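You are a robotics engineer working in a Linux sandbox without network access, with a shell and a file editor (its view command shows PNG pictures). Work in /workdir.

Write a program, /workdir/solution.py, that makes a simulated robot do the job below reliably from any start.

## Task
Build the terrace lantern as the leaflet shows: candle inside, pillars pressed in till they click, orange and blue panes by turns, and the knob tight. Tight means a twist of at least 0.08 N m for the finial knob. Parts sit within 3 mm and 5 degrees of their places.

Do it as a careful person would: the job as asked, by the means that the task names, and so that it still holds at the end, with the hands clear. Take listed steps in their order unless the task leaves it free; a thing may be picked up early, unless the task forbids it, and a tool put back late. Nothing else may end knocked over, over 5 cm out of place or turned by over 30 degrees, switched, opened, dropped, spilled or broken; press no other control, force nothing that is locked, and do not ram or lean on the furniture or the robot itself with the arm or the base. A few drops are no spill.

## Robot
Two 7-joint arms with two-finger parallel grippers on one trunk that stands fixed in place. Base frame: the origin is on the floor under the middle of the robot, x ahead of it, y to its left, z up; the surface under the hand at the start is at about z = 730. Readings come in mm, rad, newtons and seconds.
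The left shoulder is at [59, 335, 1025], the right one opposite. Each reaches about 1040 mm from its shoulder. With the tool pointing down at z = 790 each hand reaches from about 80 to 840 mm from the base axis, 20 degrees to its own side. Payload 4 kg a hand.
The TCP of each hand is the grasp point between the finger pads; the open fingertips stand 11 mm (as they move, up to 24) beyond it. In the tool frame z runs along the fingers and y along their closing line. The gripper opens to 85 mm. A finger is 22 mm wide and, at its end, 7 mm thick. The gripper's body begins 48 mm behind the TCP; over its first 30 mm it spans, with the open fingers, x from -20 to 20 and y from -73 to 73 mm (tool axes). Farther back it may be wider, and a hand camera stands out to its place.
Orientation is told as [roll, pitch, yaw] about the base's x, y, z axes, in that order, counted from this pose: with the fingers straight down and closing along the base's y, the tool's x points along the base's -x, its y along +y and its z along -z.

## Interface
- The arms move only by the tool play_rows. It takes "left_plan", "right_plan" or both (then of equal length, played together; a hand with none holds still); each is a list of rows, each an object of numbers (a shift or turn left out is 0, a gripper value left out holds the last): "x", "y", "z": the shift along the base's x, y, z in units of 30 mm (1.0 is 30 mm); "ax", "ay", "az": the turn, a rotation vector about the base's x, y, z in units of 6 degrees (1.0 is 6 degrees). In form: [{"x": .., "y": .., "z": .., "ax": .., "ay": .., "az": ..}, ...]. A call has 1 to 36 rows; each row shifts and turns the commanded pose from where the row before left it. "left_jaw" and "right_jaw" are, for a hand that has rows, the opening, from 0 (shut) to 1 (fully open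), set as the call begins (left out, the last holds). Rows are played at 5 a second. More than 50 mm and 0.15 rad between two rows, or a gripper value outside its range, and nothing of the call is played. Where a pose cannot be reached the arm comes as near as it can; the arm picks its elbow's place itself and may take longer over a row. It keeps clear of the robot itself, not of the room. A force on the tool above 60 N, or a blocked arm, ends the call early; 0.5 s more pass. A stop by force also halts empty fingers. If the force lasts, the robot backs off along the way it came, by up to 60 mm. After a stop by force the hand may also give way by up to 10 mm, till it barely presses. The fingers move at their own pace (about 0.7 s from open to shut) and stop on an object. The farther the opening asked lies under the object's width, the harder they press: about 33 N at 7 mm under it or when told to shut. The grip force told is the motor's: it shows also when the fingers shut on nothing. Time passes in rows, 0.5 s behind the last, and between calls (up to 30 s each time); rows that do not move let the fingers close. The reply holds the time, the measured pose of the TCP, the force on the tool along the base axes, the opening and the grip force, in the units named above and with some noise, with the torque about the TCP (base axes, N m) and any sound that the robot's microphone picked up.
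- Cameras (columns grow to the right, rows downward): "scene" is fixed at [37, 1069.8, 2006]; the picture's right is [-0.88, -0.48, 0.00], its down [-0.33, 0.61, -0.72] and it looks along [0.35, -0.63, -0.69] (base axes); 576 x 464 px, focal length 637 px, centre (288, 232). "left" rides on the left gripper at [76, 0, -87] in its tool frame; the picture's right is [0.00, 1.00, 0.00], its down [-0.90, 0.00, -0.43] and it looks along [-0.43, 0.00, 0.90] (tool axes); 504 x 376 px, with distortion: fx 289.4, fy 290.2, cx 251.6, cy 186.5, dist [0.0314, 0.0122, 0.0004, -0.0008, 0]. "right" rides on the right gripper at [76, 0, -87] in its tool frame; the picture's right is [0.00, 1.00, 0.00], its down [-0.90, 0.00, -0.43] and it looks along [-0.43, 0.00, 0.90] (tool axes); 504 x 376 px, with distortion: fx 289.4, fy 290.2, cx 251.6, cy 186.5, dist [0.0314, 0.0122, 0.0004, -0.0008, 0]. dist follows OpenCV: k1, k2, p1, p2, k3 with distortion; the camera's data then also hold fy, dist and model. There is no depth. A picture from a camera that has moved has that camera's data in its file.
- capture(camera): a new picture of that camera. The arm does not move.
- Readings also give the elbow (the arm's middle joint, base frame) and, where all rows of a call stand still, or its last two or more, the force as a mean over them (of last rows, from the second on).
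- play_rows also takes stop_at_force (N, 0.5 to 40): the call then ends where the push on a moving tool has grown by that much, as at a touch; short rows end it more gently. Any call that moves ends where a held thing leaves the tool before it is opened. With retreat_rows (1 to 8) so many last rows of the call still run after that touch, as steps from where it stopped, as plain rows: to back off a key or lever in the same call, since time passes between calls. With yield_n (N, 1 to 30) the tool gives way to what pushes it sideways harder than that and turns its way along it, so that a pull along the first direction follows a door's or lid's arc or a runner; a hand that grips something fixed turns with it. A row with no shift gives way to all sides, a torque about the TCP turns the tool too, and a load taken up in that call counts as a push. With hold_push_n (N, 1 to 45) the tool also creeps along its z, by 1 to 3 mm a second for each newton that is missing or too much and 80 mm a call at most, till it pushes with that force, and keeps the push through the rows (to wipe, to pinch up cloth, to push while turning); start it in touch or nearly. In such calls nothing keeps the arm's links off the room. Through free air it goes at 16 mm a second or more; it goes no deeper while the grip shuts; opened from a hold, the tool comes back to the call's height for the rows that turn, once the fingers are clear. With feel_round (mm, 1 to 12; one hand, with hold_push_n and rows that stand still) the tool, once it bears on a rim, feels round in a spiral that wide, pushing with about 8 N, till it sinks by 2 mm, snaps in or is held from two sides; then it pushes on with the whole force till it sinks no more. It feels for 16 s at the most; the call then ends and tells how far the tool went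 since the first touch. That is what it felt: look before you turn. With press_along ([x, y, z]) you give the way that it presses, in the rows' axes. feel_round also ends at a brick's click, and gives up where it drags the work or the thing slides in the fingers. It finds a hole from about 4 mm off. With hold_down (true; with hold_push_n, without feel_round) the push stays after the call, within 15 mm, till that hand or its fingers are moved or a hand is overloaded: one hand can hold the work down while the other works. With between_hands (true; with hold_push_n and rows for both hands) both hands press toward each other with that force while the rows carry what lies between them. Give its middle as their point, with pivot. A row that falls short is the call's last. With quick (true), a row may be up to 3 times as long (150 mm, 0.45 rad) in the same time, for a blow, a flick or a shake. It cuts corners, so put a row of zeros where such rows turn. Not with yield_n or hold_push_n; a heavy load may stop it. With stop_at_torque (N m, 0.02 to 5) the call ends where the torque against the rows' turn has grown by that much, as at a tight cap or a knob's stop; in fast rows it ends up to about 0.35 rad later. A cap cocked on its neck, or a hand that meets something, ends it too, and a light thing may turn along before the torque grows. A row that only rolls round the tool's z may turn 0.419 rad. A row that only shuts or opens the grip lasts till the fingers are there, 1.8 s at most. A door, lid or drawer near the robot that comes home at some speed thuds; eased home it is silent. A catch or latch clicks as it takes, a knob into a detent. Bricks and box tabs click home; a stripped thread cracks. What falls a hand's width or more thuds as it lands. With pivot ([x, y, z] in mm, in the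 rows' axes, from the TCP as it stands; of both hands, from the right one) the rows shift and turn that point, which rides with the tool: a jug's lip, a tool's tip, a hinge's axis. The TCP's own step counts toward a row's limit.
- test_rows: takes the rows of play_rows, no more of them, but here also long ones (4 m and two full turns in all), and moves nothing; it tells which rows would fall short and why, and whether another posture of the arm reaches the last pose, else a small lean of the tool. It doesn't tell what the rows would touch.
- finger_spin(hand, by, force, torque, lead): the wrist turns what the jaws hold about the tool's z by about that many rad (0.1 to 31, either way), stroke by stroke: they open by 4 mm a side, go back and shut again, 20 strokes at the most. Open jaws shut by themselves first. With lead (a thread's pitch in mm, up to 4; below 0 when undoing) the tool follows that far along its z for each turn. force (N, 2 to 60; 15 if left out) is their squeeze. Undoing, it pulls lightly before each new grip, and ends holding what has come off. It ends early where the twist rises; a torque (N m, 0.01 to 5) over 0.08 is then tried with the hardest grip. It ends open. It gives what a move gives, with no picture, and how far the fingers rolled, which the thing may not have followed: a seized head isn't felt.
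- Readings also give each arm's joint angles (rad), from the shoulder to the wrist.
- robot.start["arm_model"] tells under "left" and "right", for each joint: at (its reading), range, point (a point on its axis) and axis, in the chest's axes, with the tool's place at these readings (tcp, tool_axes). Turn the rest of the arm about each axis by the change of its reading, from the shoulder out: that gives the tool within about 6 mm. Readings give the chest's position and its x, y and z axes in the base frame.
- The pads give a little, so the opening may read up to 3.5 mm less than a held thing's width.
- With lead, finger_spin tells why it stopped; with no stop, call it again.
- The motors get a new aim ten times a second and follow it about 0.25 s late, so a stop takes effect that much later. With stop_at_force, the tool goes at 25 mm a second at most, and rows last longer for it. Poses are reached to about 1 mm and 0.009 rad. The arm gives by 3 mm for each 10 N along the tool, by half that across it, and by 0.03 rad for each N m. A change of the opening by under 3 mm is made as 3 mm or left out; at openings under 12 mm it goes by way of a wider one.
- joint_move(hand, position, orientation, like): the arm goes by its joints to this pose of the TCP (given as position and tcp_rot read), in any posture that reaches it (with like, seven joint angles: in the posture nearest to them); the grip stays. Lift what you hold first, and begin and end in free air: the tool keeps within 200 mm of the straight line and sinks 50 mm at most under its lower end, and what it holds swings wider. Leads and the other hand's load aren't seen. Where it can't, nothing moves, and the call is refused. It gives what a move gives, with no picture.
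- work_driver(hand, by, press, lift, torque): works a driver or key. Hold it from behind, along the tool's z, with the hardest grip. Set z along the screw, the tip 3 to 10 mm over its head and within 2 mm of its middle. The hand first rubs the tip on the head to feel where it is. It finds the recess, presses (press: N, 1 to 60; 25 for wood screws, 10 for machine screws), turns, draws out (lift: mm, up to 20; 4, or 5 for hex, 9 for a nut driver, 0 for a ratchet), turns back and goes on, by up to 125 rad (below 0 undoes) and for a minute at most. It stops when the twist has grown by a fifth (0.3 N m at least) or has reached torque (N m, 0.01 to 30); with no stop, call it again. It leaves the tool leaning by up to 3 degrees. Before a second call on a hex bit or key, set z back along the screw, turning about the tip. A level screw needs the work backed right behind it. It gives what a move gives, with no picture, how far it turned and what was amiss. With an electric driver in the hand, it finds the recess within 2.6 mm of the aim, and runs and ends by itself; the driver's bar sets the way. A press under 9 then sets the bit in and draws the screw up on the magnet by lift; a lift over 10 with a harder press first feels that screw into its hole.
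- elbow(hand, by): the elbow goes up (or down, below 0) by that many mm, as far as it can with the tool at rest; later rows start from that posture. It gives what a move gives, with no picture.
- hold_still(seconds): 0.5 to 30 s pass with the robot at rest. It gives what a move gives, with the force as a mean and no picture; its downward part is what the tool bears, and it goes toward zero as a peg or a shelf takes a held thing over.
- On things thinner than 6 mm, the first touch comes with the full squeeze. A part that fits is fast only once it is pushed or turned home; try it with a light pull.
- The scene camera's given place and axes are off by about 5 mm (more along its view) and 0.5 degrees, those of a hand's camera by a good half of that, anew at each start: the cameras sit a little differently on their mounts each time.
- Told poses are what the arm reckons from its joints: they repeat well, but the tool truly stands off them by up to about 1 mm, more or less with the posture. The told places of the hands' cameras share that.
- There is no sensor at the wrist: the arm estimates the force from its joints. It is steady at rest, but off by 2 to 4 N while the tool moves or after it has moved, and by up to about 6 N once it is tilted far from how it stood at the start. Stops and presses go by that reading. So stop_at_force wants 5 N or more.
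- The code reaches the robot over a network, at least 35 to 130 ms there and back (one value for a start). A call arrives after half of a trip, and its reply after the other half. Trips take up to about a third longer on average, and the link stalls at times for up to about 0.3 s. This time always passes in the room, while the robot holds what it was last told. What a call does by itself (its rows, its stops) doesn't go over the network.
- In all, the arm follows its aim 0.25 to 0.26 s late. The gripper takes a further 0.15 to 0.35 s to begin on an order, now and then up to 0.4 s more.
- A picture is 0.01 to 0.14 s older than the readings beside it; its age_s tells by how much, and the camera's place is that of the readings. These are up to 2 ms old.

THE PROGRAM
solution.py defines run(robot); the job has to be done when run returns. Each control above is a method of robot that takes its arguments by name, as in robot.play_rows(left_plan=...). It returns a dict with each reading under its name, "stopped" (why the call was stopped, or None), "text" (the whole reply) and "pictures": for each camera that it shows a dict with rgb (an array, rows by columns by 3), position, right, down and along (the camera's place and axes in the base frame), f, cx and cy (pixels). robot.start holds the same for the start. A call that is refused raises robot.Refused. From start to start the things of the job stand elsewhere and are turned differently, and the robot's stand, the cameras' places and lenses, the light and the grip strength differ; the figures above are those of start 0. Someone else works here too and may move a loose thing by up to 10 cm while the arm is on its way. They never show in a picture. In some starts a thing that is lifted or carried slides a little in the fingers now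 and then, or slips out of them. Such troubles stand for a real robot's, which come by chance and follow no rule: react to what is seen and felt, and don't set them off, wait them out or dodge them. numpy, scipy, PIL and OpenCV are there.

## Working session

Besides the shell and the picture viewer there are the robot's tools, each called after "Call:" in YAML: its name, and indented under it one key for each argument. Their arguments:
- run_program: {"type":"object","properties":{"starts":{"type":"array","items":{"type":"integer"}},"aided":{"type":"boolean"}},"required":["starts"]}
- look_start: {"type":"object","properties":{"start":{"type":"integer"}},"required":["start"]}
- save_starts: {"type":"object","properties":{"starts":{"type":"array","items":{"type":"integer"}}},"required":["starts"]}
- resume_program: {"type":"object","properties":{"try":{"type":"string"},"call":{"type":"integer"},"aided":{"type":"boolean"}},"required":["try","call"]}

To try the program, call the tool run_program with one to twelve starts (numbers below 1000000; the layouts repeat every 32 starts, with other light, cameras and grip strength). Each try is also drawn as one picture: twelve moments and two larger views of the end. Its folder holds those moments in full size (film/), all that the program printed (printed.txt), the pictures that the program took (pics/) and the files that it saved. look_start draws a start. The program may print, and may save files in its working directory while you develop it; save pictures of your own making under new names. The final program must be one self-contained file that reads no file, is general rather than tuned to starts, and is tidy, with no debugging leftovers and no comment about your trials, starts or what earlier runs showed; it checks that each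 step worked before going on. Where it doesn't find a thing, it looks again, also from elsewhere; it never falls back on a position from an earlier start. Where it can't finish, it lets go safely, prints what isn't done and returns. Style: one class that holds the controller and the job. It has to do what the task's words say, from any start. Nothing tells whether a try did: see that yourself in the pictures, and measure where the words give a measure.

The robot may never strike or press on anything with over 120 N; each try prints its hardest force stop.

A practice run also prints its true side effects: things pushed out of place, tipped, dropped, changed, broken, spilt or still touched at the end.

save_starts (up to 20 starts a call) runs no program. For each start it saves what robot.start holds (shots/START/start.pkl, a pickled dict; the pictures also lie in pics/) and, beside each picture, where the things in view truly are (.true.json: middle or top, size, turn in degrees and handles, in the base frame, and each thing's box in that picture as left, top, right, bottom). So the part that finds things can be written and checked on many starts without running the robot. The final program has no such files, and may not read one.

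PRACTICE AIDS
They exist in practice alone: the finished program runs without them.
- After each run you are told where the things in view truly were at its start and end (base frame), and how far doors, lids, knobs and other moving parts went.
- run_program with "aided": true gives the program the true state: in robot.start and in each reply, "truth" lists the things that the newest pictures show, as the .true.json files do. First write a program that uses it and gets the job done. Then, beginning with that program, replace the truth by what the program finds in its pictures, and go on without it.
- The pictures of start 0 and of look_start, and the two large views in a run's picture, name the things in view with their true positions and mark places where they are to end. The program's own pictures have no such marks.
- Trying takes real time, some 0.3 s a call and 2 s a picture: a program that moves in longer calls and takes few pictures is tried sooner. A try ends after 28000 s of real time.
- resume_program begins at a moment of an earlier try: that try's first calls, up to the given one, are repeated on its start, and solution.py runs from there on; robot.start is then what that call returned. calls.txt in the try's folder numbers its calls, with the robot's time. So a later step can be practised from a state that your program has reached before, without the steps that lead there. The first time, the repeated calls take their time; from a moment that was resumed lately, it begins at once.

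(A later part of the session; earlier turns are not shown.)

```bash
cd /workdir/dev && wc -l q*.py log.py && cat q0.py
```

```text
  203 q0.py
  138 q1.py
  244 q2.py
  162 q3.py
  455 q4.py
   99 log.py
 1301 total
"""Builds the terrace lantern in the leaflet's order: cup, candle, pillars, panes, roof, cowl, knob.

Lengths are in mm, angles in degrees, places in the robot's base frame.
"""
from collections import namedtuple
from contextlib import suppress
from itertools import permutations, product
from types import SimpleNamespace

import cv2
import numpy as np
from scipy.ndimage import map_coordinates
from scipy.optimize import least_squares
from scipy.spatial import ConvexHull, cKDTree
from scipy.spatial.transform import Rotation

HANDS = ("left", "right")
SIDES = {"left": 1, "right": -1}
X, Y, UP = np.eye(3)
STILL = np.zeros(6)
BOARD, EDGE = 745.0, 155.0              # the work board: height of its top, and where before the base its edge begins
RING, APOTHEM, RIM = 58.0, 50.2, 765.0  # the base: radius of its sockets and of its slots, height of their rim
THREAD, TWIST = 7 * 360, 0.35           # how far the knob turns on its stud at the most; the twist (N m) that ends a stroke
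UPPER_ARM, FOREARM, WRIST, REACH = 421.0, 314.0, 309.5, 722.0
CAMERA, GAZE = np.array([76.0, 0.0, -87.0]), np.array([-0.43, 0.0, 0.903])  # the hand camera in the tool frame


def turn(axis, degrees):
    return Rotation.from_rotvec(np.radians(degrees) * axis).as_matrix()


def heading(degrees):
    return np.array([np.cos(np.radians(degrees)), np.sin(np.radians(degrees)), 0.0])


def bearing(vector):
    return np.degrees(np.arctan2(vector[1], vector[0]))


def wrap(degrees, period=360):
    return (degrees + period / 2) % period - period / 2


def at(point, z):
    return np.array([point[0], point[1], z], float)


def apart(one, other):
    return np.hypot(one[0] - other[0], one[1] - other[1])


def frame(yaw, tilt):
    """Axes whose z is tilted towards `yaw` and whose y is level."""
    ahead, (cos, sin, _) = heading(yaw), heading(tilt)
    return np.array([cos * ahead - sin * UP, heading(yaw + 90), sin * ahead + cos * UP]).T


def tool(yaw, lean):
    """Tool axes with the camera towards `yaw` and the fingers leaning that way."""
    return frame(yaw, -lean) * [1, -1, -1]


def rings(*levels, sides=24):
    """Corners of a convex body made of (radius, height) rings round the z axis."""
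    return np.array([radius * heading(360 * (k + 0.5) / sides) + z * UP for radius, z in levels for k in range(sides)])


def slab(x, y, z):
    return np.array(list(product((-x, x), (-y, y), (-z, z))), float)


PILLAR = [rings((4.2, -39.5), (4.2, 31), sides=12), rings((5, 31), (5, 51.5), sides=12),
          rings((2.8, -51.5), (2.8, -39.5), sides=12)]
PANE = [slab(1.5, 23, 52)]
PILLAR_TOP, PANE_TOP = [rings((5, 50), (5, 51.5), sides=12)], [slab(1.5, 23, 0.3) + 51.7 * UP]

# A rack: the kinds of part that it holds, what shows of one, their seats, and its wooden frame.
Rack = namedtuple("Rack", "kinds shown seats wood")
RACKS = {
    "pillar rack": Rack(["pillar"], rings((4.4, -34), (4.8, 51.5), sides=12),
                        [x * X + y * Y for x in (-30, 30) for y in (-60, 0, 60)],
                        [slab(12, 85, 10) + x * X - 44.5 * UP for x in (-30, 30)]),
    "pane rack": Rack(["orange pane", "blue pane"], slab(1.5, 23, 42) + 10 * UP,
                      [x * X for x in range(-95, 96, 38)], [slab(118, 33, 12) - 40 * UP]),
}
FILLED = {kind: [rack.shown + seat for seat in rack.seats] for kind, rack in RACKS.items()}

# The kit: colour, convex pieces about the middle, period of the turn about z (0 if round), and the ways in which
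# a thing may rest, as (height of the middle, tilt): upright, propped on the board's edge, or on its side.
KIT = {
    "base": ("dark", [rings((69, -10), (69, -6), (63, 10), sides=6)], 60, [(755, 0)]),
    "pillar rack": ("brass", FILLED["pillar rack"], 180, [(799.5, 0)]),
    "pane rack": ("glass", FILLED["pane rack"], 180, [(797, 0)]),
    "cup": ("brass", [rings((20, -11), (20, 11))], 0, [(756, 0), (751, 38)]),
    "candle": ("wax", [rings((15, -25), (15, 25))], 0, [(770, 0), (760, 90)]),
    "pillar": ("brass", PILLAR, 0, [(750, 90), (796.5, 0)]),
    "orange pane": ("orange", PANE, 180, [(746.5, 90), (797, 0)]),
    "blue pane": ("blue", PANE, 180, [(746.5, 90), (797, 0)]),
    "roof": ("dark", [rings((69.3, -41), (69.3, -32.5), (16, 2), sides=6), rings((14, 2), (14, 22.5)),
                      rings((3, 22.5), (3, 41), sides=8)], 60, [(786, 0)]),
    "cowl": ("copper", [rings((22, -4.5), (22, -1), (6.5, 4.5))], 0, [(749.5, 0), (746, 35)]),
    "knob": ("brass", [rings((6, -6), (10.9, -2.2), (10.9, 7.5), (2, 15.3)), rings((6.2, -15.8), (6.2, -6))], 0, [(757, 90)]),
}
REDDISH = {"brass", "orange", "copper"}

# A grip: the part's width, the opening before it, the gripped point's height over the part's middle and its
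# distance from the pad's two lowest edges, the best lean, the hand's yaws about the part (None if free), how far the
# fingertips may feel on for the board, how far above its seat the part is let go, what the hand's camera sees, and
# how much the width may be off. A grip with much play serves only to lay a part down elsewhere.
Grip = namedtuple("Grip", "width opening height inset lean yaws feel drop shown play", defaults=(None, 0, 0, None, 3))
PANE_GRIPS = [Grip(3, 22, 39, 10, 28, (90, 270), shown=PANE_TOP, play=1.5), Grip(46, 60, 50.5, 5.5, 25, (0, 180), drop=12)]
GRIPS = {
    "cup": [Grip(39, 58, 4.5, 7, 20)],
    "candle": [Grip(30, 50, 13, 8, 20)],
    "pillar": [Grip(9.6, 30, 14, 10, 20)],
    "orange pane": PANE_GRIPS,
    "blue pane": PANE_GRIPS,
    "roof": [Grip(28, 48, 15, 7.5, 20)],
    "cowl": [Grip(43.5, 52, 2.6, 6, 12, feel=4)],
    "knob": [Grip(23.6, 42, 3, 8, 50), Grip(28, 46, 1, 8, 20, [yaw for yaw in range(0, 360, 30) if yaw % 180], play=7)],
}
FLAT_GRIPS = [Grip(46, 55, height, 1.3, 0, feel=4) for height in (-5, -22, -38)]
FALLEN_GRIPS = {
    "candle": [Grip(30, 42 + 0.6 * skew, height, 8, 0, (skew, -skew, 180 + skew, 180 - skew))
               for height, skew in product((-8, -16), (0, 20))],
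    "pillar": [Grip(9.6, 22 + 0.7 * skew, height, 4, 0, (skew, -skew, 180 + skew, 180 - skew), feel=4)
               for height, skew in product((-8, -22, -34), (0, 25, 50))],
    "orange pane": FLAT_GRIPS,
    "blue pane": FLAT_GRIPS,
}

# A seat: height of the seated part's middle, and how much higher at least the part stands when it has missed the seat.
SEATS = {"cup": (760, 3.5), "candle": (778, 18), "pillar": (804, 12), "orange pane": (801, 16), "blue pane": (801, 16),
         "roof": (888, 5), "cowl": (915.3, 16), "knob": (942, 3)}


def model(kind, place, yaw=0.0, tilt=0.0):
    """A thing of the kit; a tilted one leans its top towards `yaw`. `slack` tells what a fit may change."""
    colour, pieces, period, _ = KIT[kind]
    slack = np.array([30, 30, 0, 40 * bool(period or tilt), 7 * (0 < tilt < 60)])
    return SimpleNamespace(kind=kind, colour=colour, pieces=pieces, period=period, place=place, yaw=yaw, tilt=tilt,
                           slack=slack, rim=0.0, score=0.0, laid=False, failed=())


def seated(kind, place, yaw=0.0):
    """A part as it stands in the lantern."""
    height, rim = SEATS[kind]
    return altered(model(kind, at(place, height), yaw), rim=rim)


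def fallen(part):
    return part.kind in FALLEN_GRIPS and part.tilt > 60


def reverse(part):
    """A lying part end for end."""
    return altered(part, yaw=part.yaw + 180, tilt=180 - part.tilt)


def others(parts, part):
    return [other for other in parts if np.linalg.norm(other.place - part.place) > 1]


def altered(part, **changes):
    return SimpleNamespace(**{**vars(part), **changes})


def placed(part, points):
    return part.place + points @ frame(part.yaw, part.tilt).T


def corners(part):
    return placed(part, np.vstack(part.pieces))


class Trouble(Exception):
    """A step did not work, but may be tried again."""


class Stuck(Trouble):
    """The arm's joints do not let the hand go on."""


class Defeat(Exception):
    """The job cannot be finished."""


class Lantern:
    def __init__(self, robot):
        self.robot = robot
        self.state = robot.start
        self.hand = "left"
        self.aims = {hand: self.pose(hand) for hand in HANDS}
        arms = self.state["arm_model"]
        self.shoulders = {hand: np.add(self.state["chest position"], arms[hand]["point"][1]) for hand in HANDS}
        self.roll_signs = {hand: np.sign(np.dot(arms[hand]["axis"][6], arms[hand]["tool_axes"][2])) for hand in HANDS}
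        self.mounts = {hand: np.zeros(6) for hand in HANDS}
        self.postures = {hand: self.state[hand + "_joint angles"] for hand in HANDS}
        self.bases = {}     # the base, as each hand finds it
        self.wood = {}      # the board's colour, as each camera shows it
        self.loose = []     # parts still to be fitted
        self.fixed = []     # the base, the racks and the parts fitted
        self.clicked = False
```

```bash
cd /workdir/dev && cat q1.py q2.py
```

```text
    # ------------------------------------------------------------------ moving

    def pose(self, hand=None):
        hand = hand or self.hand
        axes = Rotation.from_euler("xyz", self.state[hand + "_tcp_rot"]).as_matrix() * [-1, 1, -1]
        return np.array(self.state[hand + "_position"], float), axes

    @property
    def aim(self):
        return self.aims[self.hand]

    @property
    def gap(self):
        return self.state[self.hand + "_finger_gap"]

    def play(self, steps, opening=None, touching=False, **options):
        """Plays steps (shift, rotation vector in rad) and keeps track of the commanded pose. True if all of them ran."""
        if opening is not None:
            options[self.hand + "_jaw"] = float(np.clip(opening / 85, 0, 1))
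        for first in range(0, len(steps), 36):
            chunk = np.array(steps[first:first + 36])
            rows = np.c_[chunk[:, :3] / 30, np.degrees(chunk[:, 3:]) / 6].tolist()
            plan = [dict(zip(("x", "y", "z", "ax", "ay", "az"), row)) for row in rows]
            self.state = self.robot.play_rows(**{self.hand + "_plan": plan}, **options)
            self.clicked |= "heard: snap" in self.state["text"]
            place, axes = self.aim
            for step in chunk:
                place, axes = place + step[:3], Rotation.from_rotvec(step[3:]).as_matrix() @ axes
            now, now_axes = self.aims[self.hand] = self.pose()
            if any(words in str(self.state["stopped"]) for words in ("left the tool", "passed its limit")):
                raise Trouble(self.state["stopped"])
            if self.state["stopped"] or "out of reach" in self.state["text"] or "feel_round" in options:
                return False
            if not touching:
                share = 0.2 if np.linalg.norm(now - place) < 1.8 else 1.0
                error = Rotation.from_matrix(now_axes @ axes.T).as_rotvec()
                place, axes = place + share * (now - place), Rotation.from_rotvec(share * error).as_matrix() @ axes
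            self.aims[self.hand] = place, axes
        return True

    @staticmethod
    def steps(start, end, stride=40.0):
        shift = end[0] - start[0]
        angle = Rotation.from_matrix(end[1] @ start[1].T).as_rotvec()
        count = int(max(1, np.ceil(np.linalg.norm(shift) / stride), np.ceil(np.linalg.norm(angle) / 0.13)))
        return [np.r_[shift, angle] / count] * count

    def go(self, place, axes=None, stride=40.0, **options):
        return self.play(self.steps(self.aim, (place, self.aim[1] if axes is None else axes), stride), **options)

    def move(self, *poses, stride=40.0, **options):
        """Goes through free air by way of these poses, and makes sure that the hand has come to the last one."""
        legs = zip((self.aim,) + poses, poses)
        self.play([step for start, end in legs for step in self.steps(start, end, stride)] + [STILL], **options)
        for _ in range(3):
            place, axes = self.pose()
            if np.linalg.norm(place - poses[-1][0]) < 2.5 and np.abs(axes - poses[-1][1]).max() < 0.03:
                return
            self.go(*poses[-1], stride=20)
        raise Stuck("the hand does not get to its place")

    def rise(self, height, stride=40.0, **options):
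        place = self.aim[0]
        if place[2] < height - 1:
            self.go(at(place, height), stride=stride, **options)

    def travel(self, place, axes, hang=28.0, **options):
        """Goes to a pose over the top of everything, with a load that hangs so far under the TCP."""
        height = self.ceiling(hang)
        (here, facing), over = self.aim, (at(place, max(place[2], height)), axes)
        try:
            self.move(*[(at(here, height), facing)] * int(here[2] < height - 1), over, **options)
        except Stuck:
            self.unwind(axes, hang)
            self.move(over, **options)
        if place[2] < height:
            self.move((place, axes), **options)

    def unwind(self, axes, hang):
        """Takes the hand to free air and turns the arm's joints back to their plain posture there."""
        place = at(self.shoulders[self.hand] * [0, 0.8, 0] + 540 * X, self.ceiling(hang) + 70)
        self.rise(place[2] - 60, stride=25)
        self.go(place, stride=25)
        angles = Rotation.from_matrix(axes * [-1, 1, -1]).as_euler("xyz")
        try:
            self.state = self.robot.joint_move(hand=self.hand, position=place.tolist(), orientation=angles.tolist(),
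                                               like=self.postures[self.hand])
        except self.robot.Refused as refusal:
            raise Trouble("the arm cannot be turned back") from refusal
        self.aims[self.hand] = self.pose()

    def lower(self, height, force=5.0, stride=4.0):
        """Feels its way down to a height. True if it touches something first."""
        return not self.go(at(self.aim[0], height), stride=stride, stop_at_force=force)

    def grasp(self, opening):
        self.play([STILL], opening, touching=True)

    def roll(self, degrees):
        count = int(np.ceil(abs(degrees) / 23))
        self.play([np.r_[0, 0, 0, self.aim[1][:, 2] * np.radians(degrees / count)]] * count + [STILL])

    def flip(self):
        """Rolls the hand by half a turn, the way on which the last joint has room."""
        self.roll(-180 * self.roll_signs[self.hand] * (np.sign(self.state[self.hand + "_joint angles"][6]) or 1))

    def unflip(self):
        """Rolls the hand back if its camera hangs under it."""
        axes = self.aim[1]
        if axes[2, 0] < -0.4:
            self.flip()

    def swing(self, centre, degrees, stride, **options):
        """Turns the hand about the upright line through a point."""
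        count = int(np.ceil(abs(degrees) / stride))
        path = [centre + turn(UP, angle) @ (self.aim[0] - centre) for angle in np.linspace(0, degrees, count + 1)]
        return self.play([np.r_[step, np.radians(degrees / count) * UP] for step in np.diff(path, axis=0)], **options)

    def park(self):
        self.travel(np.array([410, 480 * SIDES[self.hand], 1010]), tool(0, 15), 40, opening=85)

    def use(self, hand):
        if hand != self.hand:
            self.park()
            self.hand = hand
        if abs(self.state[hand + "_joint angles"][4]) > 1.9:
            self.unwind(tool(0, 25), 28)

    def face(self, target, spot):
        """Brings the hand to where a target stands at `spot` in the tool frame, as upright as it can reach."""
        yaw = bearing(target - self.shoulders[self.hand])
        for lean in range(25, 62, 3):
            axes = tool(yaw, lean)
            place = target - axes @ spot
            if np.linalg.norm(self.arm(self.hand, place, axes)) < REACH - 7:
                break
        self.travel(place, axes, opening=85)

    # ------------------------------------------------------------------ seeing

    @staticmethod
    def body(opening):
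        """The hand as balls (x, y, z, radius) in the tool frame."""
        tip, side = Lantern.fingertip(opening), opening / 2
        finger = [(x, side + 4, tip - z, 5.5) for x in (-6, 6) for z in (5.5, 13, 21)]
        finger += [(0, side + 8, tip - 32, 13), (0, side + 12, tip - 46, 16), (0, 40 + opening / 7, -60, 22), (0, 18, -72, 26)]
        balls = finger + [(x, -y, z, r) for x, y, z, r in finger]
        balls += [(0, 0, z, 43) for z in range(-105, -320, -35)]
        return np.array(balls + [(82, 0, -100, 30), (55, 25, -155, 30), (55, -25, -155, 30)], float)

    @staticmethod
    def fingertip(opening):
        """How far the fingertips stand beyond the TCP."""
        return np.interp(opening, [0, 24, 40, 46, 60, 85], [24, 23.6, 22.2, 21.3, 18.6, 11])

    def see(self):
        return self.develop(self.hand, self.robot.capture(camera=self.hand)["pictures"][self.hand], self.pose(), self.gap)

    def develop(self, hand, shot, pose, opening):
        """Turns a picture into maps of the kit's colours, which are judged against the board's wood."""
        lens = np.array([[shot["f"], 0, shot["cx"]], [0, shot.get("fy", shot["f"]), shot["cy"]], [0, 0, 1]])
        bend = np.array(shot.get("dist", np.zeros(5)), float)
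        rgb = cv2.GaussianBlur(cv2.undistort(shot["rgb"].astype(np.float32), lens, bend), (0, 0), 0.6)
        free = cv2.undistort(np.ones(rgb.shape[:2], np.float32), lens, bend)
        red, green, blue = (rgb[::3, ::3] + 1).reshape(-1, 3).T
        woody = (red > 1.08 * green) & (red < 1.5 * green) & (blue > 0.5 * green) & (blue < 0.88 * green) & (green > 80)
        if woody.mean() > 0.08 or hand not in self.wood:
            sample = np.c_[red, green, blue][woody] if woody.any() else np.array([[185, 150, 105]])
            self.wood[hand] = np.median(sample[sample[:, 1] >= np.percentile(sample[:, 1], 30)], axis=0)
        logs = np.log((rgb + 3) / (self.wood[hand] + 2)).astype(np.float32)
        light = logs[..., 1]
        warm, cool = logs[..., 0] - light, logs[..., 2] - light
        hue = warm + 0.12 * cool

        def ramp(value, low, high):
            return np.clip((value - low) / (high - low), 0, 1)

        maps = {
            "brass": ramp(cool, -0.08, -0.4) * ramp(hue, 0.23, 0.16),
            "orange": ramp(cool, 0, -0.15) * ramp(hue, 0.06, 0.16) * ramp(light, -1.3, -1),
            "copper": ramp(hue, 0.08, 0.3) * ramp(cool, -0.75, -0.5),
            "blue": np.maximum(ramp(cool, 0.3, 0.6), 0.7 * ramp(cool, 0.08, 0.25) * ramp(warm, -0.36, -0.26) * ramp(light, -1, -0.8)),
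            "wax": ramp(cool, 0.04, 0.17) * ramp(warm, -0.36, -0.26) * ramp(light, -0.6, -0.35),
            "dark": ramp(np.exp(logs[..., 0]), 0.7, 0.4) * ramp(cool, -0.25, -0.1) * ramp(cool, 0.55, 0.4),
            "light": np.exp(light),
        }
        maps["glass"] = np.maximum(maps["orange"], maps["blue"])
        left, _, right = np.linalg.svd(np.c_[shot["right"], shot["down"], shot["along"]])
        view = SimpleNamespace(hand=hand, lens=lens, axes=left @ right, place=np.array(shot["position"], float), maps=maps)
        sphere = np.vstack([rings((1, 0), sides=12) @ turn(axis, 90) for axis in np.eye(3)])
        for *centre, radius in self.body(opening)[:20]:
            ball = centre + (radius + 2.5) * sphere
            ball[:, 1] = np.clip(ball[:, 1], *np.sort(np.sign(centre[1]) * np.array([opening / 2, 99])))
            pixels = self.project(self.projection(view), pose[0] + ball @ pose[1].T)
            cv2.fillConvexPoly(free, cv2.convexHull(np.round(pixels).astype(np.int32)), 0)
        view.free = (free > 0.99).astype(np.float32)
        return view

    def projection(self, view, mount=None):
        mount = self.mounts[view.hand] if mount is None else mount
        axes = view.axes @ Rotation.from_rotvec(mount[3:]).as_matrix()
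        return view.lens @ axes.T @ np.c_[np.eye(3), -(view.place + view.axes @ mount[:3])]

    @staticmethod
    def project(matrix, points):
        seen = points @ matrix[:, :3].T + matrix[:, 3]
        return seen[..., :2] / np.maximum(seen[..., 2:], 1.0)

    @staticmethod
    def sample(image, pixels):
        return map_coordinates(image, [pixels[..., 1], pixels[..., 0]], order=1, mode="constant")

    def outline(self, matrix, pieces, spacing):
        """Points of convex pieces that lie on their common silhouette, with its outward normals in the picture."""
        flats = [self.project(matrix, piece).astype(np.float32) for piece in pieces]
        orders = [cv2.convexHull(flat, returnPoints=False)[:, 0] for flat in flats]
        points, normals = [], []
        for piece, flat, order in zip(pieces, flats, orders):
            loop = np.r_[order, order[0]]
            sides = np.diff(flat[loop], axis=0)
            ends = np.r_[0, np.cumsum(np.linalg.norm(sides, axis=1) + 1e-6)]
            marks = np.linspace(0, ends[-1], int(np.clip(ends[-1] / spacing, 16, 160)), endpoint=False) + 0.01
            side = np.minimum(np.searchsorted(ends, marks) - 1, len(sides) - 1)
            length = np.diff(ends)[side, None]
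            share = (marks - ends[side])[:, None] / length
            mine = piece[loop[side]] * (1 - share) + piece[loop[side + 1]] * share
            outward = sides[side] @ np.array([[0, -1], [1, 0]]) / length
            keep = np.ones(len(mine), bool)
            for other, other_order in zip(flats, orders):
                if other is not flat:
                    probes = (self.project(matrix, mine) + 2 * outward).tolist()
                    keep &= [cv2.pointPolygonTest(other[other_order], probe, False) < 0 for probe in probes]
            points.append(mine[keep])
            normals.append(outward[keep])
        return np.vstack(points), np.vstack(normals)

    def edges(self, view, part, span):
        """Where the part's colour ends near its expected outline: points, normals, offsets in pixels, strengths."""
        matrix = self.projection(view)
        points, normals = self.outline(matrix, [placed(part, piece) for piece in part.pieces], 2.5)
        offsets = np.arange(-span - 2, span + 2.1, 0.5)
        pixels = self.project(matrix, points)[:, None] + offsets[:, None] * normals[:, None]
        profile = self.sample(view.maps[part.colour], pixels)
        total = np.cumsum(np.c_[np.zeros(len(profile)), profile], axis=1)
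        drop = (total[:, 4:-5] - total[:, :-9] - total[:, 9:] + total[:, 5:-4]) / 4
        best = np.argmax(drop * (1 - 0.5 * (offsets[4:-4] / span) ** 2), axis=1)
        window = np.maximum(drop, 0) ** 4 * (np.abs(np.arange(drop.shape[1]) - best[:, None]) <= 3) + 1e-12
        seen = self.sample(view.free, pixels).min(axis=1) > 0.99
        strength = np.clip(drop[np.arange(len(drop)), best], 0, 1)
        return SimpleNamespace(matrix=matrix, points=points[seen], normals=normals[seen], share=seen.mean(),
                               offset=(window @ offsets[4:-4] / window.sum(axis=1))[seen], strength=strength[seen])

    def fit(self, guess, views, spans=(12, 8, 5, 3, 2.5)):
        """Moves a part till its outline lies on its colour's edges. Its score tells how much of the outline does."""
        part, moved, swell = altered(guess), np.zeros(5), 0.0
        prior = (np.r_[part.slack, 0.3] + 1e-6) ** -2.0
        for span in spans:
            rows, offsets, weights = [], [], []
            for view in views:
                edge = self.edges(view, part, span)
                pixels, arms = self.project(edge.matrix, edge.points), np.radians(edge.points - part.place)
                ways = X, Y, UP, np.cross(UP, arms), np.cross(heading(part.yaw + 90), arms)
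                shifts = [(self.project(edge.matrix, edge.points + 1e-3 * way) - pixels) * 1e3 for way in ways]
                rows.append(np.c_[np.sum(shifts * edge.normals[None], axis=2).T, np.ones(len(arms))])
                offsets.append(edge.offset)
                weights.append(edge.strength ** 2)
            rows, offsets, weights = np.vstack(rows), np.concatenate(offsets), np.concatenate(weights)
            misfit = offsets - swell
            for width in (span / 2, span / 4, 0.4 + span / 10):
                weighted = rows.T * weights / (1 + (misfit / width) ** 2)
                step = np.linalg.solve(weighted @ rows + np.diag(prior), weighted @ offsets - prior * np.r_[moved, 0])
                misfit = offsets - rows @ step
            moved, swell = moved + step[:5] * (part.slack > 0), step[5]
            part.place, part.yaw, part.tilt = guess.place + moved[:3], guess.yaw + moved[3], guess.tilt + moved[4]
        scores = []
        for view in views:
            edge = self.edges(view, part, 2.5)
            tolerance = max(1.3, 0.55 * view.lens[0, 0] / np.linalg.norm(part.place - view.place))
            hits = np.minimum(edge.strength / 0.35, 1) * (np.abs(edge.offset - np.clip(swell, -1, 1)) < tolerance)
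            scores += [hits.mean()] if edge.share > 0.4 else []
        part.score = np.mean(sorted(scores)[-2:]) if scores else 0.0
        return part

    def without(self, view, kind):
        """A view with the known parts blanked out that could be taken for a kind of part."""
        colour, free = KIT[kind][0], view.free.copy()
        for part in self.loose + self.fixed:
            if part.kind not in RACKS and (part.colour == colour or {part.colour, colour} <= REDDISH):
                for piece in part.pieces:
                    hull = cv2.convexHull(np.round(self.project(self.projection(view), placed(part, piece))).astype(np.int32))
                    cv2.polylines(cv2.fillConvexPoly(free, hull, 0), [hull], True, 0, 2)
        return altered(view, free=free)

    def search(self, kind, views):
        """The places at which a kind of thing shows in these views, best first."""
        colour, pieces, period, rests = KIT[kind]
        corner, cell, size = np.array([440.0, -480.0]), 3.0, (190, 350)
        layers = [(np.dstack([view.maps[colour] * view.free, view.free]), self.projection(view)) for view in views]
        probes = np.vstack([piece.mean(0) + share * (piece - piece.mean(0))[np.linspace(0, len(piece) - 1, count, dtype=int)]
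                            for piece in pieces for share, count in ((0.75, 4 + 8 // len(pieces)), (0.3, 2))])
        width = max(np.ptp(np.vstack(pieces)[:, 1]), 16)
        found = []
        for height, tilt in rests:
            yaws = range(0, 360, 15) if tilt == 90 else [180] if tilt else range(0, period or 1, 10)
            covers = []
            for yaw in yaws:
                total = np.zeros((*size[::-1], 2), np.float32)
                for point, (layer, matrix) in product(placed(model(kind, at(corner, height), yaw, tilt), probes), layers):
                    grid = np.c_[np.r_[cell * X, 0], np.r_[cell * Y, 0], np.r_[point, 1]]
                    total += cv2.warpPerspective(layer, matrix @ grid, size, flags=cv2.INTER_LINEAR | cv2.WARP_INVERSE_MAP)
                cover = total[..., 0] / (total[..., 1] + len(probes) / 4)
                covers.append(cv2.GaussianBlur(cover, (0, 0), 0.8) - cv2.GaussianBlur(cover, (0, 0), 0.7 * width / cell))
            cover, best_yaw = np.max(covers, axis=0), np.argmax(covers, axis=0)
            for _ in range(8 if width < 50 else 4):
                _, peak, _, (column, row) = cv2.minMaxLoc(cover)
                cv2.circle(cover, (column, row), int(max(18, 0.6 * width) / cell), 0, -1)
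                for yaw in yaws[best_yaw[row, column]] + np.array([0, 180] if tilt == 90 else [0, 30] if period == 60 else [0]):
                    guess = model(kind, at(corner + cell * np.array([column, row]), height), yaw, tilt)
                    if peak > 0.1 and (not guess.slack[4] or guess.place[0] < self.bases["left"].place[0] - EDGE):
                        found.append(self.fit(self.fit(guess, views, (30, 30, 20, 20, 12)) if period == 60 else guess, views))
        return self.ranked(found)

    @staticmethod
    def ranked(parts):
        """The believable ones of some fits, best first."""
        believable = (part for part in parts if part.score > 0.55 and not (part.slack[4] and part.tilt < 15))
        return sorted(believable, key=lambda part: -part.score)

    def unpack(self, rack, views):
        """The parts that stand in a rack."""
        kinds, shown, seats, _ = RACKS[rack.kind]

        def shows(part):
            top = placed(part, shown[shown[:, 2] > 0] * [0, 0.5, 1])
            return sum(self.sample(view.maps[part.colour] * view.free, self.project(self.projection(view), top)).sum() for view in views)

        parts = [max((model(kind, placed(rack, seat), rack.yaw) for kind in kinds), key=shows) for seat in seats]
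        return [self.fit(altered(part, pieces=[shown]), views, (3,)) for part in parts]

    @staticmethod
    def sockets(base):
        return np.array([at(base.place + RING * heading(base.yaw + 30 + 60 * k), RIM) for k in range(6)])

    def spot_sockets(self, view, base, span):
        """Pixels of the base's six sockets, each a dark hole in a lighter ring, and how plainly they show."""
        matrix, light = self.projection(view), view.maps["light"]
        circle = rings((1, 0))
        floor = np.median(self.sample(light, self.project(matrix, at(base.place, 749) + 32 * circle)))
        light = np.minimum(light / (floor + 1e-3), 1.3)
        pixels, plainness = [], []
        for socket in self.sockets(base):
            best = self.project(matrix, socket)
            ring, *hole = (self.project(matrix, socket + radius * circle) - best for radius in (4.9, 3.0, 1.5))
            for stride, count in ((0.5, 2 * span), (0.1, 5)):
                tries = best + stride * np.mgrid[-count:count + 1, -count:count + 1].reshape(2, -1, 1).transpose(1, 2, 0)
                contrast = self.sample(light, tries + ring).mean(1) - self.sample(light, tries + np.vstack(hole)).mean(1)
                best = tries[contrast.argmax(), 0]
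            pixels.append(best)
            plainness.append(contrast.max() * (self.sample(view.free, best + ring).min() > 0.99))
        return np.array(pixels), np.array(plainness)

    def calibrate(self, base, views):
        """Finds how the camera sits on its hand, and where the base stands, from the sockets in several views."""
        def moved(change):
            return altered(base, place=base.place + at(change, 0), yaw=base.yaw + change[2])

        def misfit(unknown):
            sockets = self.sockets(moved(unknown[6:]))
            errors = [(self.project(self.projection(view, unknown[:6]), sockets) - pixels) * (plain[:, None] > 0.12)
                      for view, (pixels, plain) in zip(views, spots)]
            return np.r_[np.ravel(errors), unknown[:6] / [6, 6, 12, 0.02, 0.02, 0.02]]

        unknown = np.r_[self.mounts[self.hand], 0, 0, 0]
        for _ in range(2):
            spots = [self.spot_sockets(view, self.fit(base, [view]), 3) for view in views]
            result = least_squares(misfit, unknown, loss="soft_l1", x_scale="jac")
            unknown = result.x
            self.mounts[self.hand] = unknown[:6]
        if np.median(np.abs(result.fun)) > 0.8:
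            raise Trouble("the base's sockets do not show plainly")
        return moved(unknown[6:])
```

```bash
cd /workdir/dev && cat q3.py; cat o0.txt
```

```text
    # ------------------------------------------------------------------ planning

    def ceiling(self, hang, scene=None):
        """The height at which the TCP carries a load over everything."""
        return max((corners(part)[:, 2].max() for part in scene or self.loose + self.fixed), default=860) + 10 + hang

    @staticmethod
    def obstacles(parts):
        """Points on the surfaces of parts; the base is open in its middle."""
        mixes = np.array([(i, j, 16 - i - j) for i in range(17) for j in range(17 - i)]) / 16
        clouds = []
        for part in parts:
            points = np.vstack([(mixes @ piece[ConvexHull(piece).simplices]).reshape(-1, 3) for piece in part.pieces])
            points = points[np.unique(np.round(points / 3), axis=0, return_index=True)[1]]
            clouds.append(placed(part, points[np.hypot(*points[:, :2].T) > 47] if part.kind == "base" else points))
        return cKDTree(np.vstack(clouds))

    def arm(self, hand, place, axes):
        """From the shoulder to the wrist."""
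        return place - WRIST * axes[:, 2] - self.shoulders[hand]

    def strain(self, hand, place, yaw, lean, height, balls, obstacles):
        """How awkward a pose is, with the way up from it to a height; infinite if the hand cannot take it."""
        axes = tool(yaw, lean)
        arm = self.arm(hand, place, axes)
        spans = np.linalg.norm([arm, arm + max(height - place[2], 0) * UP], axis=1)
        twist = abs(wrap(yaw - bearing(arm)))
        if spans.min() < 290 or spans.max() > REACH or SIDES[hand] * arm[1] < -540:
            return np.inf
        if not (100 <= twist <= 160 if lean < -25 else twist <= 125):
            return np.inf
        centres = place + balls[:, :3] @ axes.T
        floor = np.where(balls[:, 3] > 14, centres[:, 2] - BOARD, np.inf)
        room = np.min(np.minimum(obstacles.query(centres, distance_upper_bound=60)[0], floor) - balls[:, 3])
        if room < 1:
            return np.inf
        droop = np.degrees(np.arccos((FOREARM ** 2 + spans[0] ** 2 - UPPER_ARM ** 2) / (2 * FOREARM * spans[0])))
        forearm = frame(bearing(arm), droop - np.degrees(np.arcsin(arm[2] / spans[0])))[:, 0]
        bend = np.degrees(np.arccos(np.clip(forearm @ axes[:, 2], -1, 1)))
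        return (0.3 * max(spans.max() - 695, 0) + 0.5 * max(22 - bend, 0) + max(bend - 95, 0) + 2 * max(8 - room, 0)
                + 0.05 * (abs(twist - 135) if lean < -25 else twist))

    @staticmethod
    def hold(plan, part, yaw, lean):
        """The pose in which the hand holds a part by the plan's grip."""
        axes = tool(yaw, lean)
        return placed(part, plan.grip.height * UP) - axes @ plan.held, axes

    def plan(self, part, goal, scene, hands=HANDS):
        """The easiest way to bring a part to a goal with one hand and grip, or None."""
        best, obstacles = None, self.obstacles(others(scene, part))
        for hand, grip in product(hands, (FALLEN_GRIPS if fallen(part) else GRIPS)[part.kind]):
            if goal.rim and grip.play > 3:
                continue
            balls, point = self.body(grip.opening), placed(part, grip.height * UP)
            held = np.array([grip.inset - 11, 0, self.fingertip(grip.width) - grip.inset])
            hang = max(28, (1 if fallen(part) else 2) * np.vstack(part.pieces)[:, 2].max() + np.linalg.norm(held))
            way = SimpleNamespace(hand=hand, part=part, goal=goal, grip=grip, held=held, hang=hang, onward=None)
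            height, known = self.ceiling(hang, scene), {}

            def strain(thing, yaw, lean):
                key = id(thing), round(wrap(yaw)), round(lean)
                if key not in known:
                    place = self.hold(way, thing, yaw, lean)[0] + grip.drop * bool(thing.rim) * UP
                    known[key] = self.strain(hand, place, yaw, lean, height, balls, obstacles)
                return known[key]

            sides = grip.yaws or ((0, 180) if part.tilt else range(0, 360, 15))
            for side, lean in product(sides, (0, 6, 12, 16, 20, 25, 30, 35, 40, 45, 50, 55)):
                yaw, skew = part.yaw + side, wrap(side, 180) * fallen(part)
                last_lean = lean + (part.tilt - goal.tilt) * heading(side - skew)[0]
                steepest = 31 if grip.drop else 51
                if not (-105 < last_lean < 136 if fallen(part) else -16 < last_lean < steepest or -46 < last_lean < -34):
                    continue
                if skew and obstacles.query(point + (corners(part) - point) @ turn(UP, -skew))[0].min() < 3:
                    continue
                first = strain(part, yaw, lean) + 4 * (hand != self.hand) + 25 * bool(grip.drop or grip.play > 3) + 0.2 * abs(skew)
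                first += 0.5 * abs(lean - grip.lean if goal.rim or fallen(part) else last_lean - 8)
                first += 15 * sum(hand == tried and abs(wrap(yaw - angle)) < 20 for tried, angle in part.failed)
                for last_yaw in goal.yaw + side - skew + np.arange(0, 360, 360 if goal.tilt or fallen(part) else goal.period or 15):
                    cost, least = first + 0.03 * abs(wrap(last_yaw - yaw, 180)), best.cost if best else np.inf
                    if cost < least and cost + strain(goal, last_yaw, last_lean) < least:
                        best = altered(way, cost=cost + strain(goal, last_yaw, last_lean), side=side, lean=lean,
                                       last=(last_yaw, last_lean))
        return best

    @staticmethod
    def easiest(plans):
        return min(filter(None, plans), key=lambda plan: plan.cost, default=None)

    def direct(self, part, goal, scene):
        """A plan that brings a part straight to its seat, or None. A propped part cannot be gripped well enough for that."""
        return None if 0 < part.tilt < 60 else self.plan(part, goal, scene)

    def stopover(self, part, goal, now, then):
        """A plan that lays a part on a free place of the board from which it can then be brought to its goal, or None."""
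        (height, tilt), then = KIT[part.kind][3][0], others(then, part)
        obstacles = self.obstacles(others(now, part) + then)
        middle = self.bases["left"].place
        spots = [at(middle + [x, y, 0], BOARD + 10) for x in range(-125, 61, 15) for y in range(-165, 286, 15)]
        rooms = obstacles.query(spots)[0] - np.ptp(np.vstack(part.pieces)[:, 0]) / 2
        merit = np.minimum(rooms, 30) - 0.03 * np.array([apart(spot, part.place) + spot[0] for spot in spots])
        tried = []
        for index in np.argsort(-merit):
            if rooms[index] < 12 or len(tried) == 8 or any(apart(spots[index], spot) < 40 for spot in tried):
                continue
            tried.append(spots[index])
            onward = [self.plan(altered(model(part.kind, at(spots[index], height), yaw, tilt), laid=True), goal, then)
                      for yaw in (range(90, 271, 30) if tilt else [part.yaw])]
            for way in sorted(filter(None, onward), key=lambda way: way.cost):
                plan = self.plan(part, way.part, now)
                if plan:
                    return plan
        return None

    def relay(self, part, goal, scene):
        """A plan in which one hand takes a fallen part up and holds it upright for the other hand, or None."""
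        plans, place = [], at(self.bases["left"].place * [1, 0, 0] - 80 * X, 1030)
        scene, ends = others(scene, part), [part] + [reverse(part)] * ("pane" in part.kind)
        for (giver, taker), yaw, end in product(permutations(HANDS), (60, 80, 40), ends):
            offered = altered(model(part.kind, place, -SIDES[giver] * yaw), pieces=PILLAR_TOP if part.kind == "pillar" else part.pieces)
            offered.slack[2] = 4
            plan = self.plan(end, offered, scene, [giver])
            if plan:
                tcp, axes = self.hold(plan, offered, *plan.last)
                ball = rings((0.7, -0.7), (1, 0), (0.7, 0.7), sides=8)
                pieces = [(centre + radius * ball) @ axes.T for *centre, radius in self.body(plan.grip.width)]
                plan.onward = self.plan(offered, goal, scene + [altered(offered, place=tcp, yaw=0, pieces=pieces)], [taker])
                if plan.onward:
                    plans.append(altered(plan, cost=plan.cost + plan.onward.cost))
        return self.easiest(plans)

    def early_move(self, goal, before):
        """A plan that fetches a part from where the parts to be fitted before it would bar the way, or None."""
        part = next(part for part in self.loose if part.kind == goal.kind)
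        if part.laid:
            return None
        then = [other for other in self.loose if all(other.kind != step.kind for step in before)] + self.fixed + before
        plan = self.direct(part, goal, then) or self.stopover(part, goal, then, then)
        return None if plan and plan.cost < 18 else self.stopover(part, goal, self.loose + self.fixed, then)

    def next_move(self, goals):
        """A plan that brings a part to the first of the goals that are left, or a step nearer to it, or None."""
        goal, scene = goals[0], self.loose + self.fixed
        parts = [part for part in self.loose if part.kind == goal.kind]
        plan = None
        if sum(step.kind == "pillar" for step in goals) == 6 and goal.kind == "pillar":
            plan = self.early_move(goals[-2], goals[:-2]) or self.early_move(goals[-1], goals[:-1])
        plan = plan or self.easiest(self.relay(part, goal, scene) for part in parts if fallen(part))
        plan = plan or self.easiest(self.direct(part, goal, scene) for part in parts if not fallen(part))
        if not plan and goal.kind in ("cup", "candle", "roof", "cowl", "knob") and not fallen(parts[0]):
            plan = self.stopover(parts[0], goal, scene, scene)
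        return plan

    def stroke(self, knob):
        """Hand, lean and first and last yaw of the longest stroke with which the knob can be turned."""
        for half, lean, hand in product((60, 45, 30), range(15, 41, 5), sorted(HANDS, key=lambda hand: hand != self.hand)):
            middle = bearing(knob.place - self.shoulders[hand])
            if np.linalg.norm(self.arm(hand, knob.place + 45 * UP, tool(middle + half, lean))) < REACH - 5 and lean <= 85 - half:
                return hand, lean, middle + half, middle - half
        raise Defeat("the knob is out of reach")
0 7s ora:r0/45>90(39) 1
0 10s ora:r0/45>90(39) ~cow:l0/6>-180/-40(29) 1
1 6s ora:r0/45>90(39) 0
2 6s ora:r0/45>90(39) 0
3 10s ora:l0/35>-90(29) 1
4 10s ora:r0/40>90(31) ~kno:r70/6>-90(35) 2
4 10s ora:r0/40>90(31) 2
5 8s ora:l0/40>-90(30) 2
5 8s ~cup:l0/6>-180/-40(37) ora:l0/40>-90(30) 2
6 19s ora:r0/45>90(39) 1
7 17s oraE:l-90/30>0(47) blu:l0/40>30(26) 1
7 8s oraE:l-90/30>0(47) blu:l0/40>30(26) 1
8 7s oraE:l-90/25>0(44) 0
9 9s oraE:l-90/30>0(47) blu:l0/40>30(26) 1
10 9s ora:l0/40>-90(29) 1
11 10s ora:r0/45>90(39) 2
12 7s oraE:r90/30>0(43) 0
13 10s oraE:l-90/30>0(47) blu:l0/40>30(26) 2
13 10s oraE:l-90/30>0(47) blu:l0/40>30(26) 2
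14 10s oraE:l-90/25>0(44) 2
14 10s oraE:l-90/25>0(44) 2
15 8s ora:l0/40>-90(29) 1
15 10s ora:l0/40>-90(29) ~cow:l0/6>-180/-40(29) 1
16 7s oraE:l-90/30>0(47) blu:l0/40>30(26) 1
16 7s oraE:l-90/30>0(47) blu:l0/40>30(26) 1
17 9s ~kno:r124/12>-30(23) oraE:l90/25>0(40) 1
18 7s ora:r0/40>90(31) 0
19 7s oraE:r90/30>0(43) 1
20 8s oraE:l-90/30>0(52) blu:l0/45>-90(30) 1
20 8s oraE:l-90/30>0(52) blu:l0/45>-90(30) 1
21 7s ora:l0/35>-90(29) 0
22 8s ora:r0/45>90(39) 1
22 8s ora:r0/45>90(39) 1
23 7s ora:l0/40>-90(29) 1
23 7s ~cup:l0/6>-180/-40(36) ora:l0/40>-90(29) 1
24 8s ora:r0/45>90(39) 1
24 8s ora:r0/45>90(39) 1
25 9s oraE:l-90/30>0(47) blu:l0/40>30(26) 1
26 8s oraE:r90/30>0(43) 1
26 8s oraE:r90/30>0(43) 1
27 7s ora:r0/40>90(31) 1
27 7s ora:r0/40>90(31) 1
28 9s oraE:r90/30>0(43) 1
29 10s ora:r0/45>90(39) 2
30 9s oraE:l90/25>0(40) 1
31 9s oraE:l-90/25>0(44) 1
```

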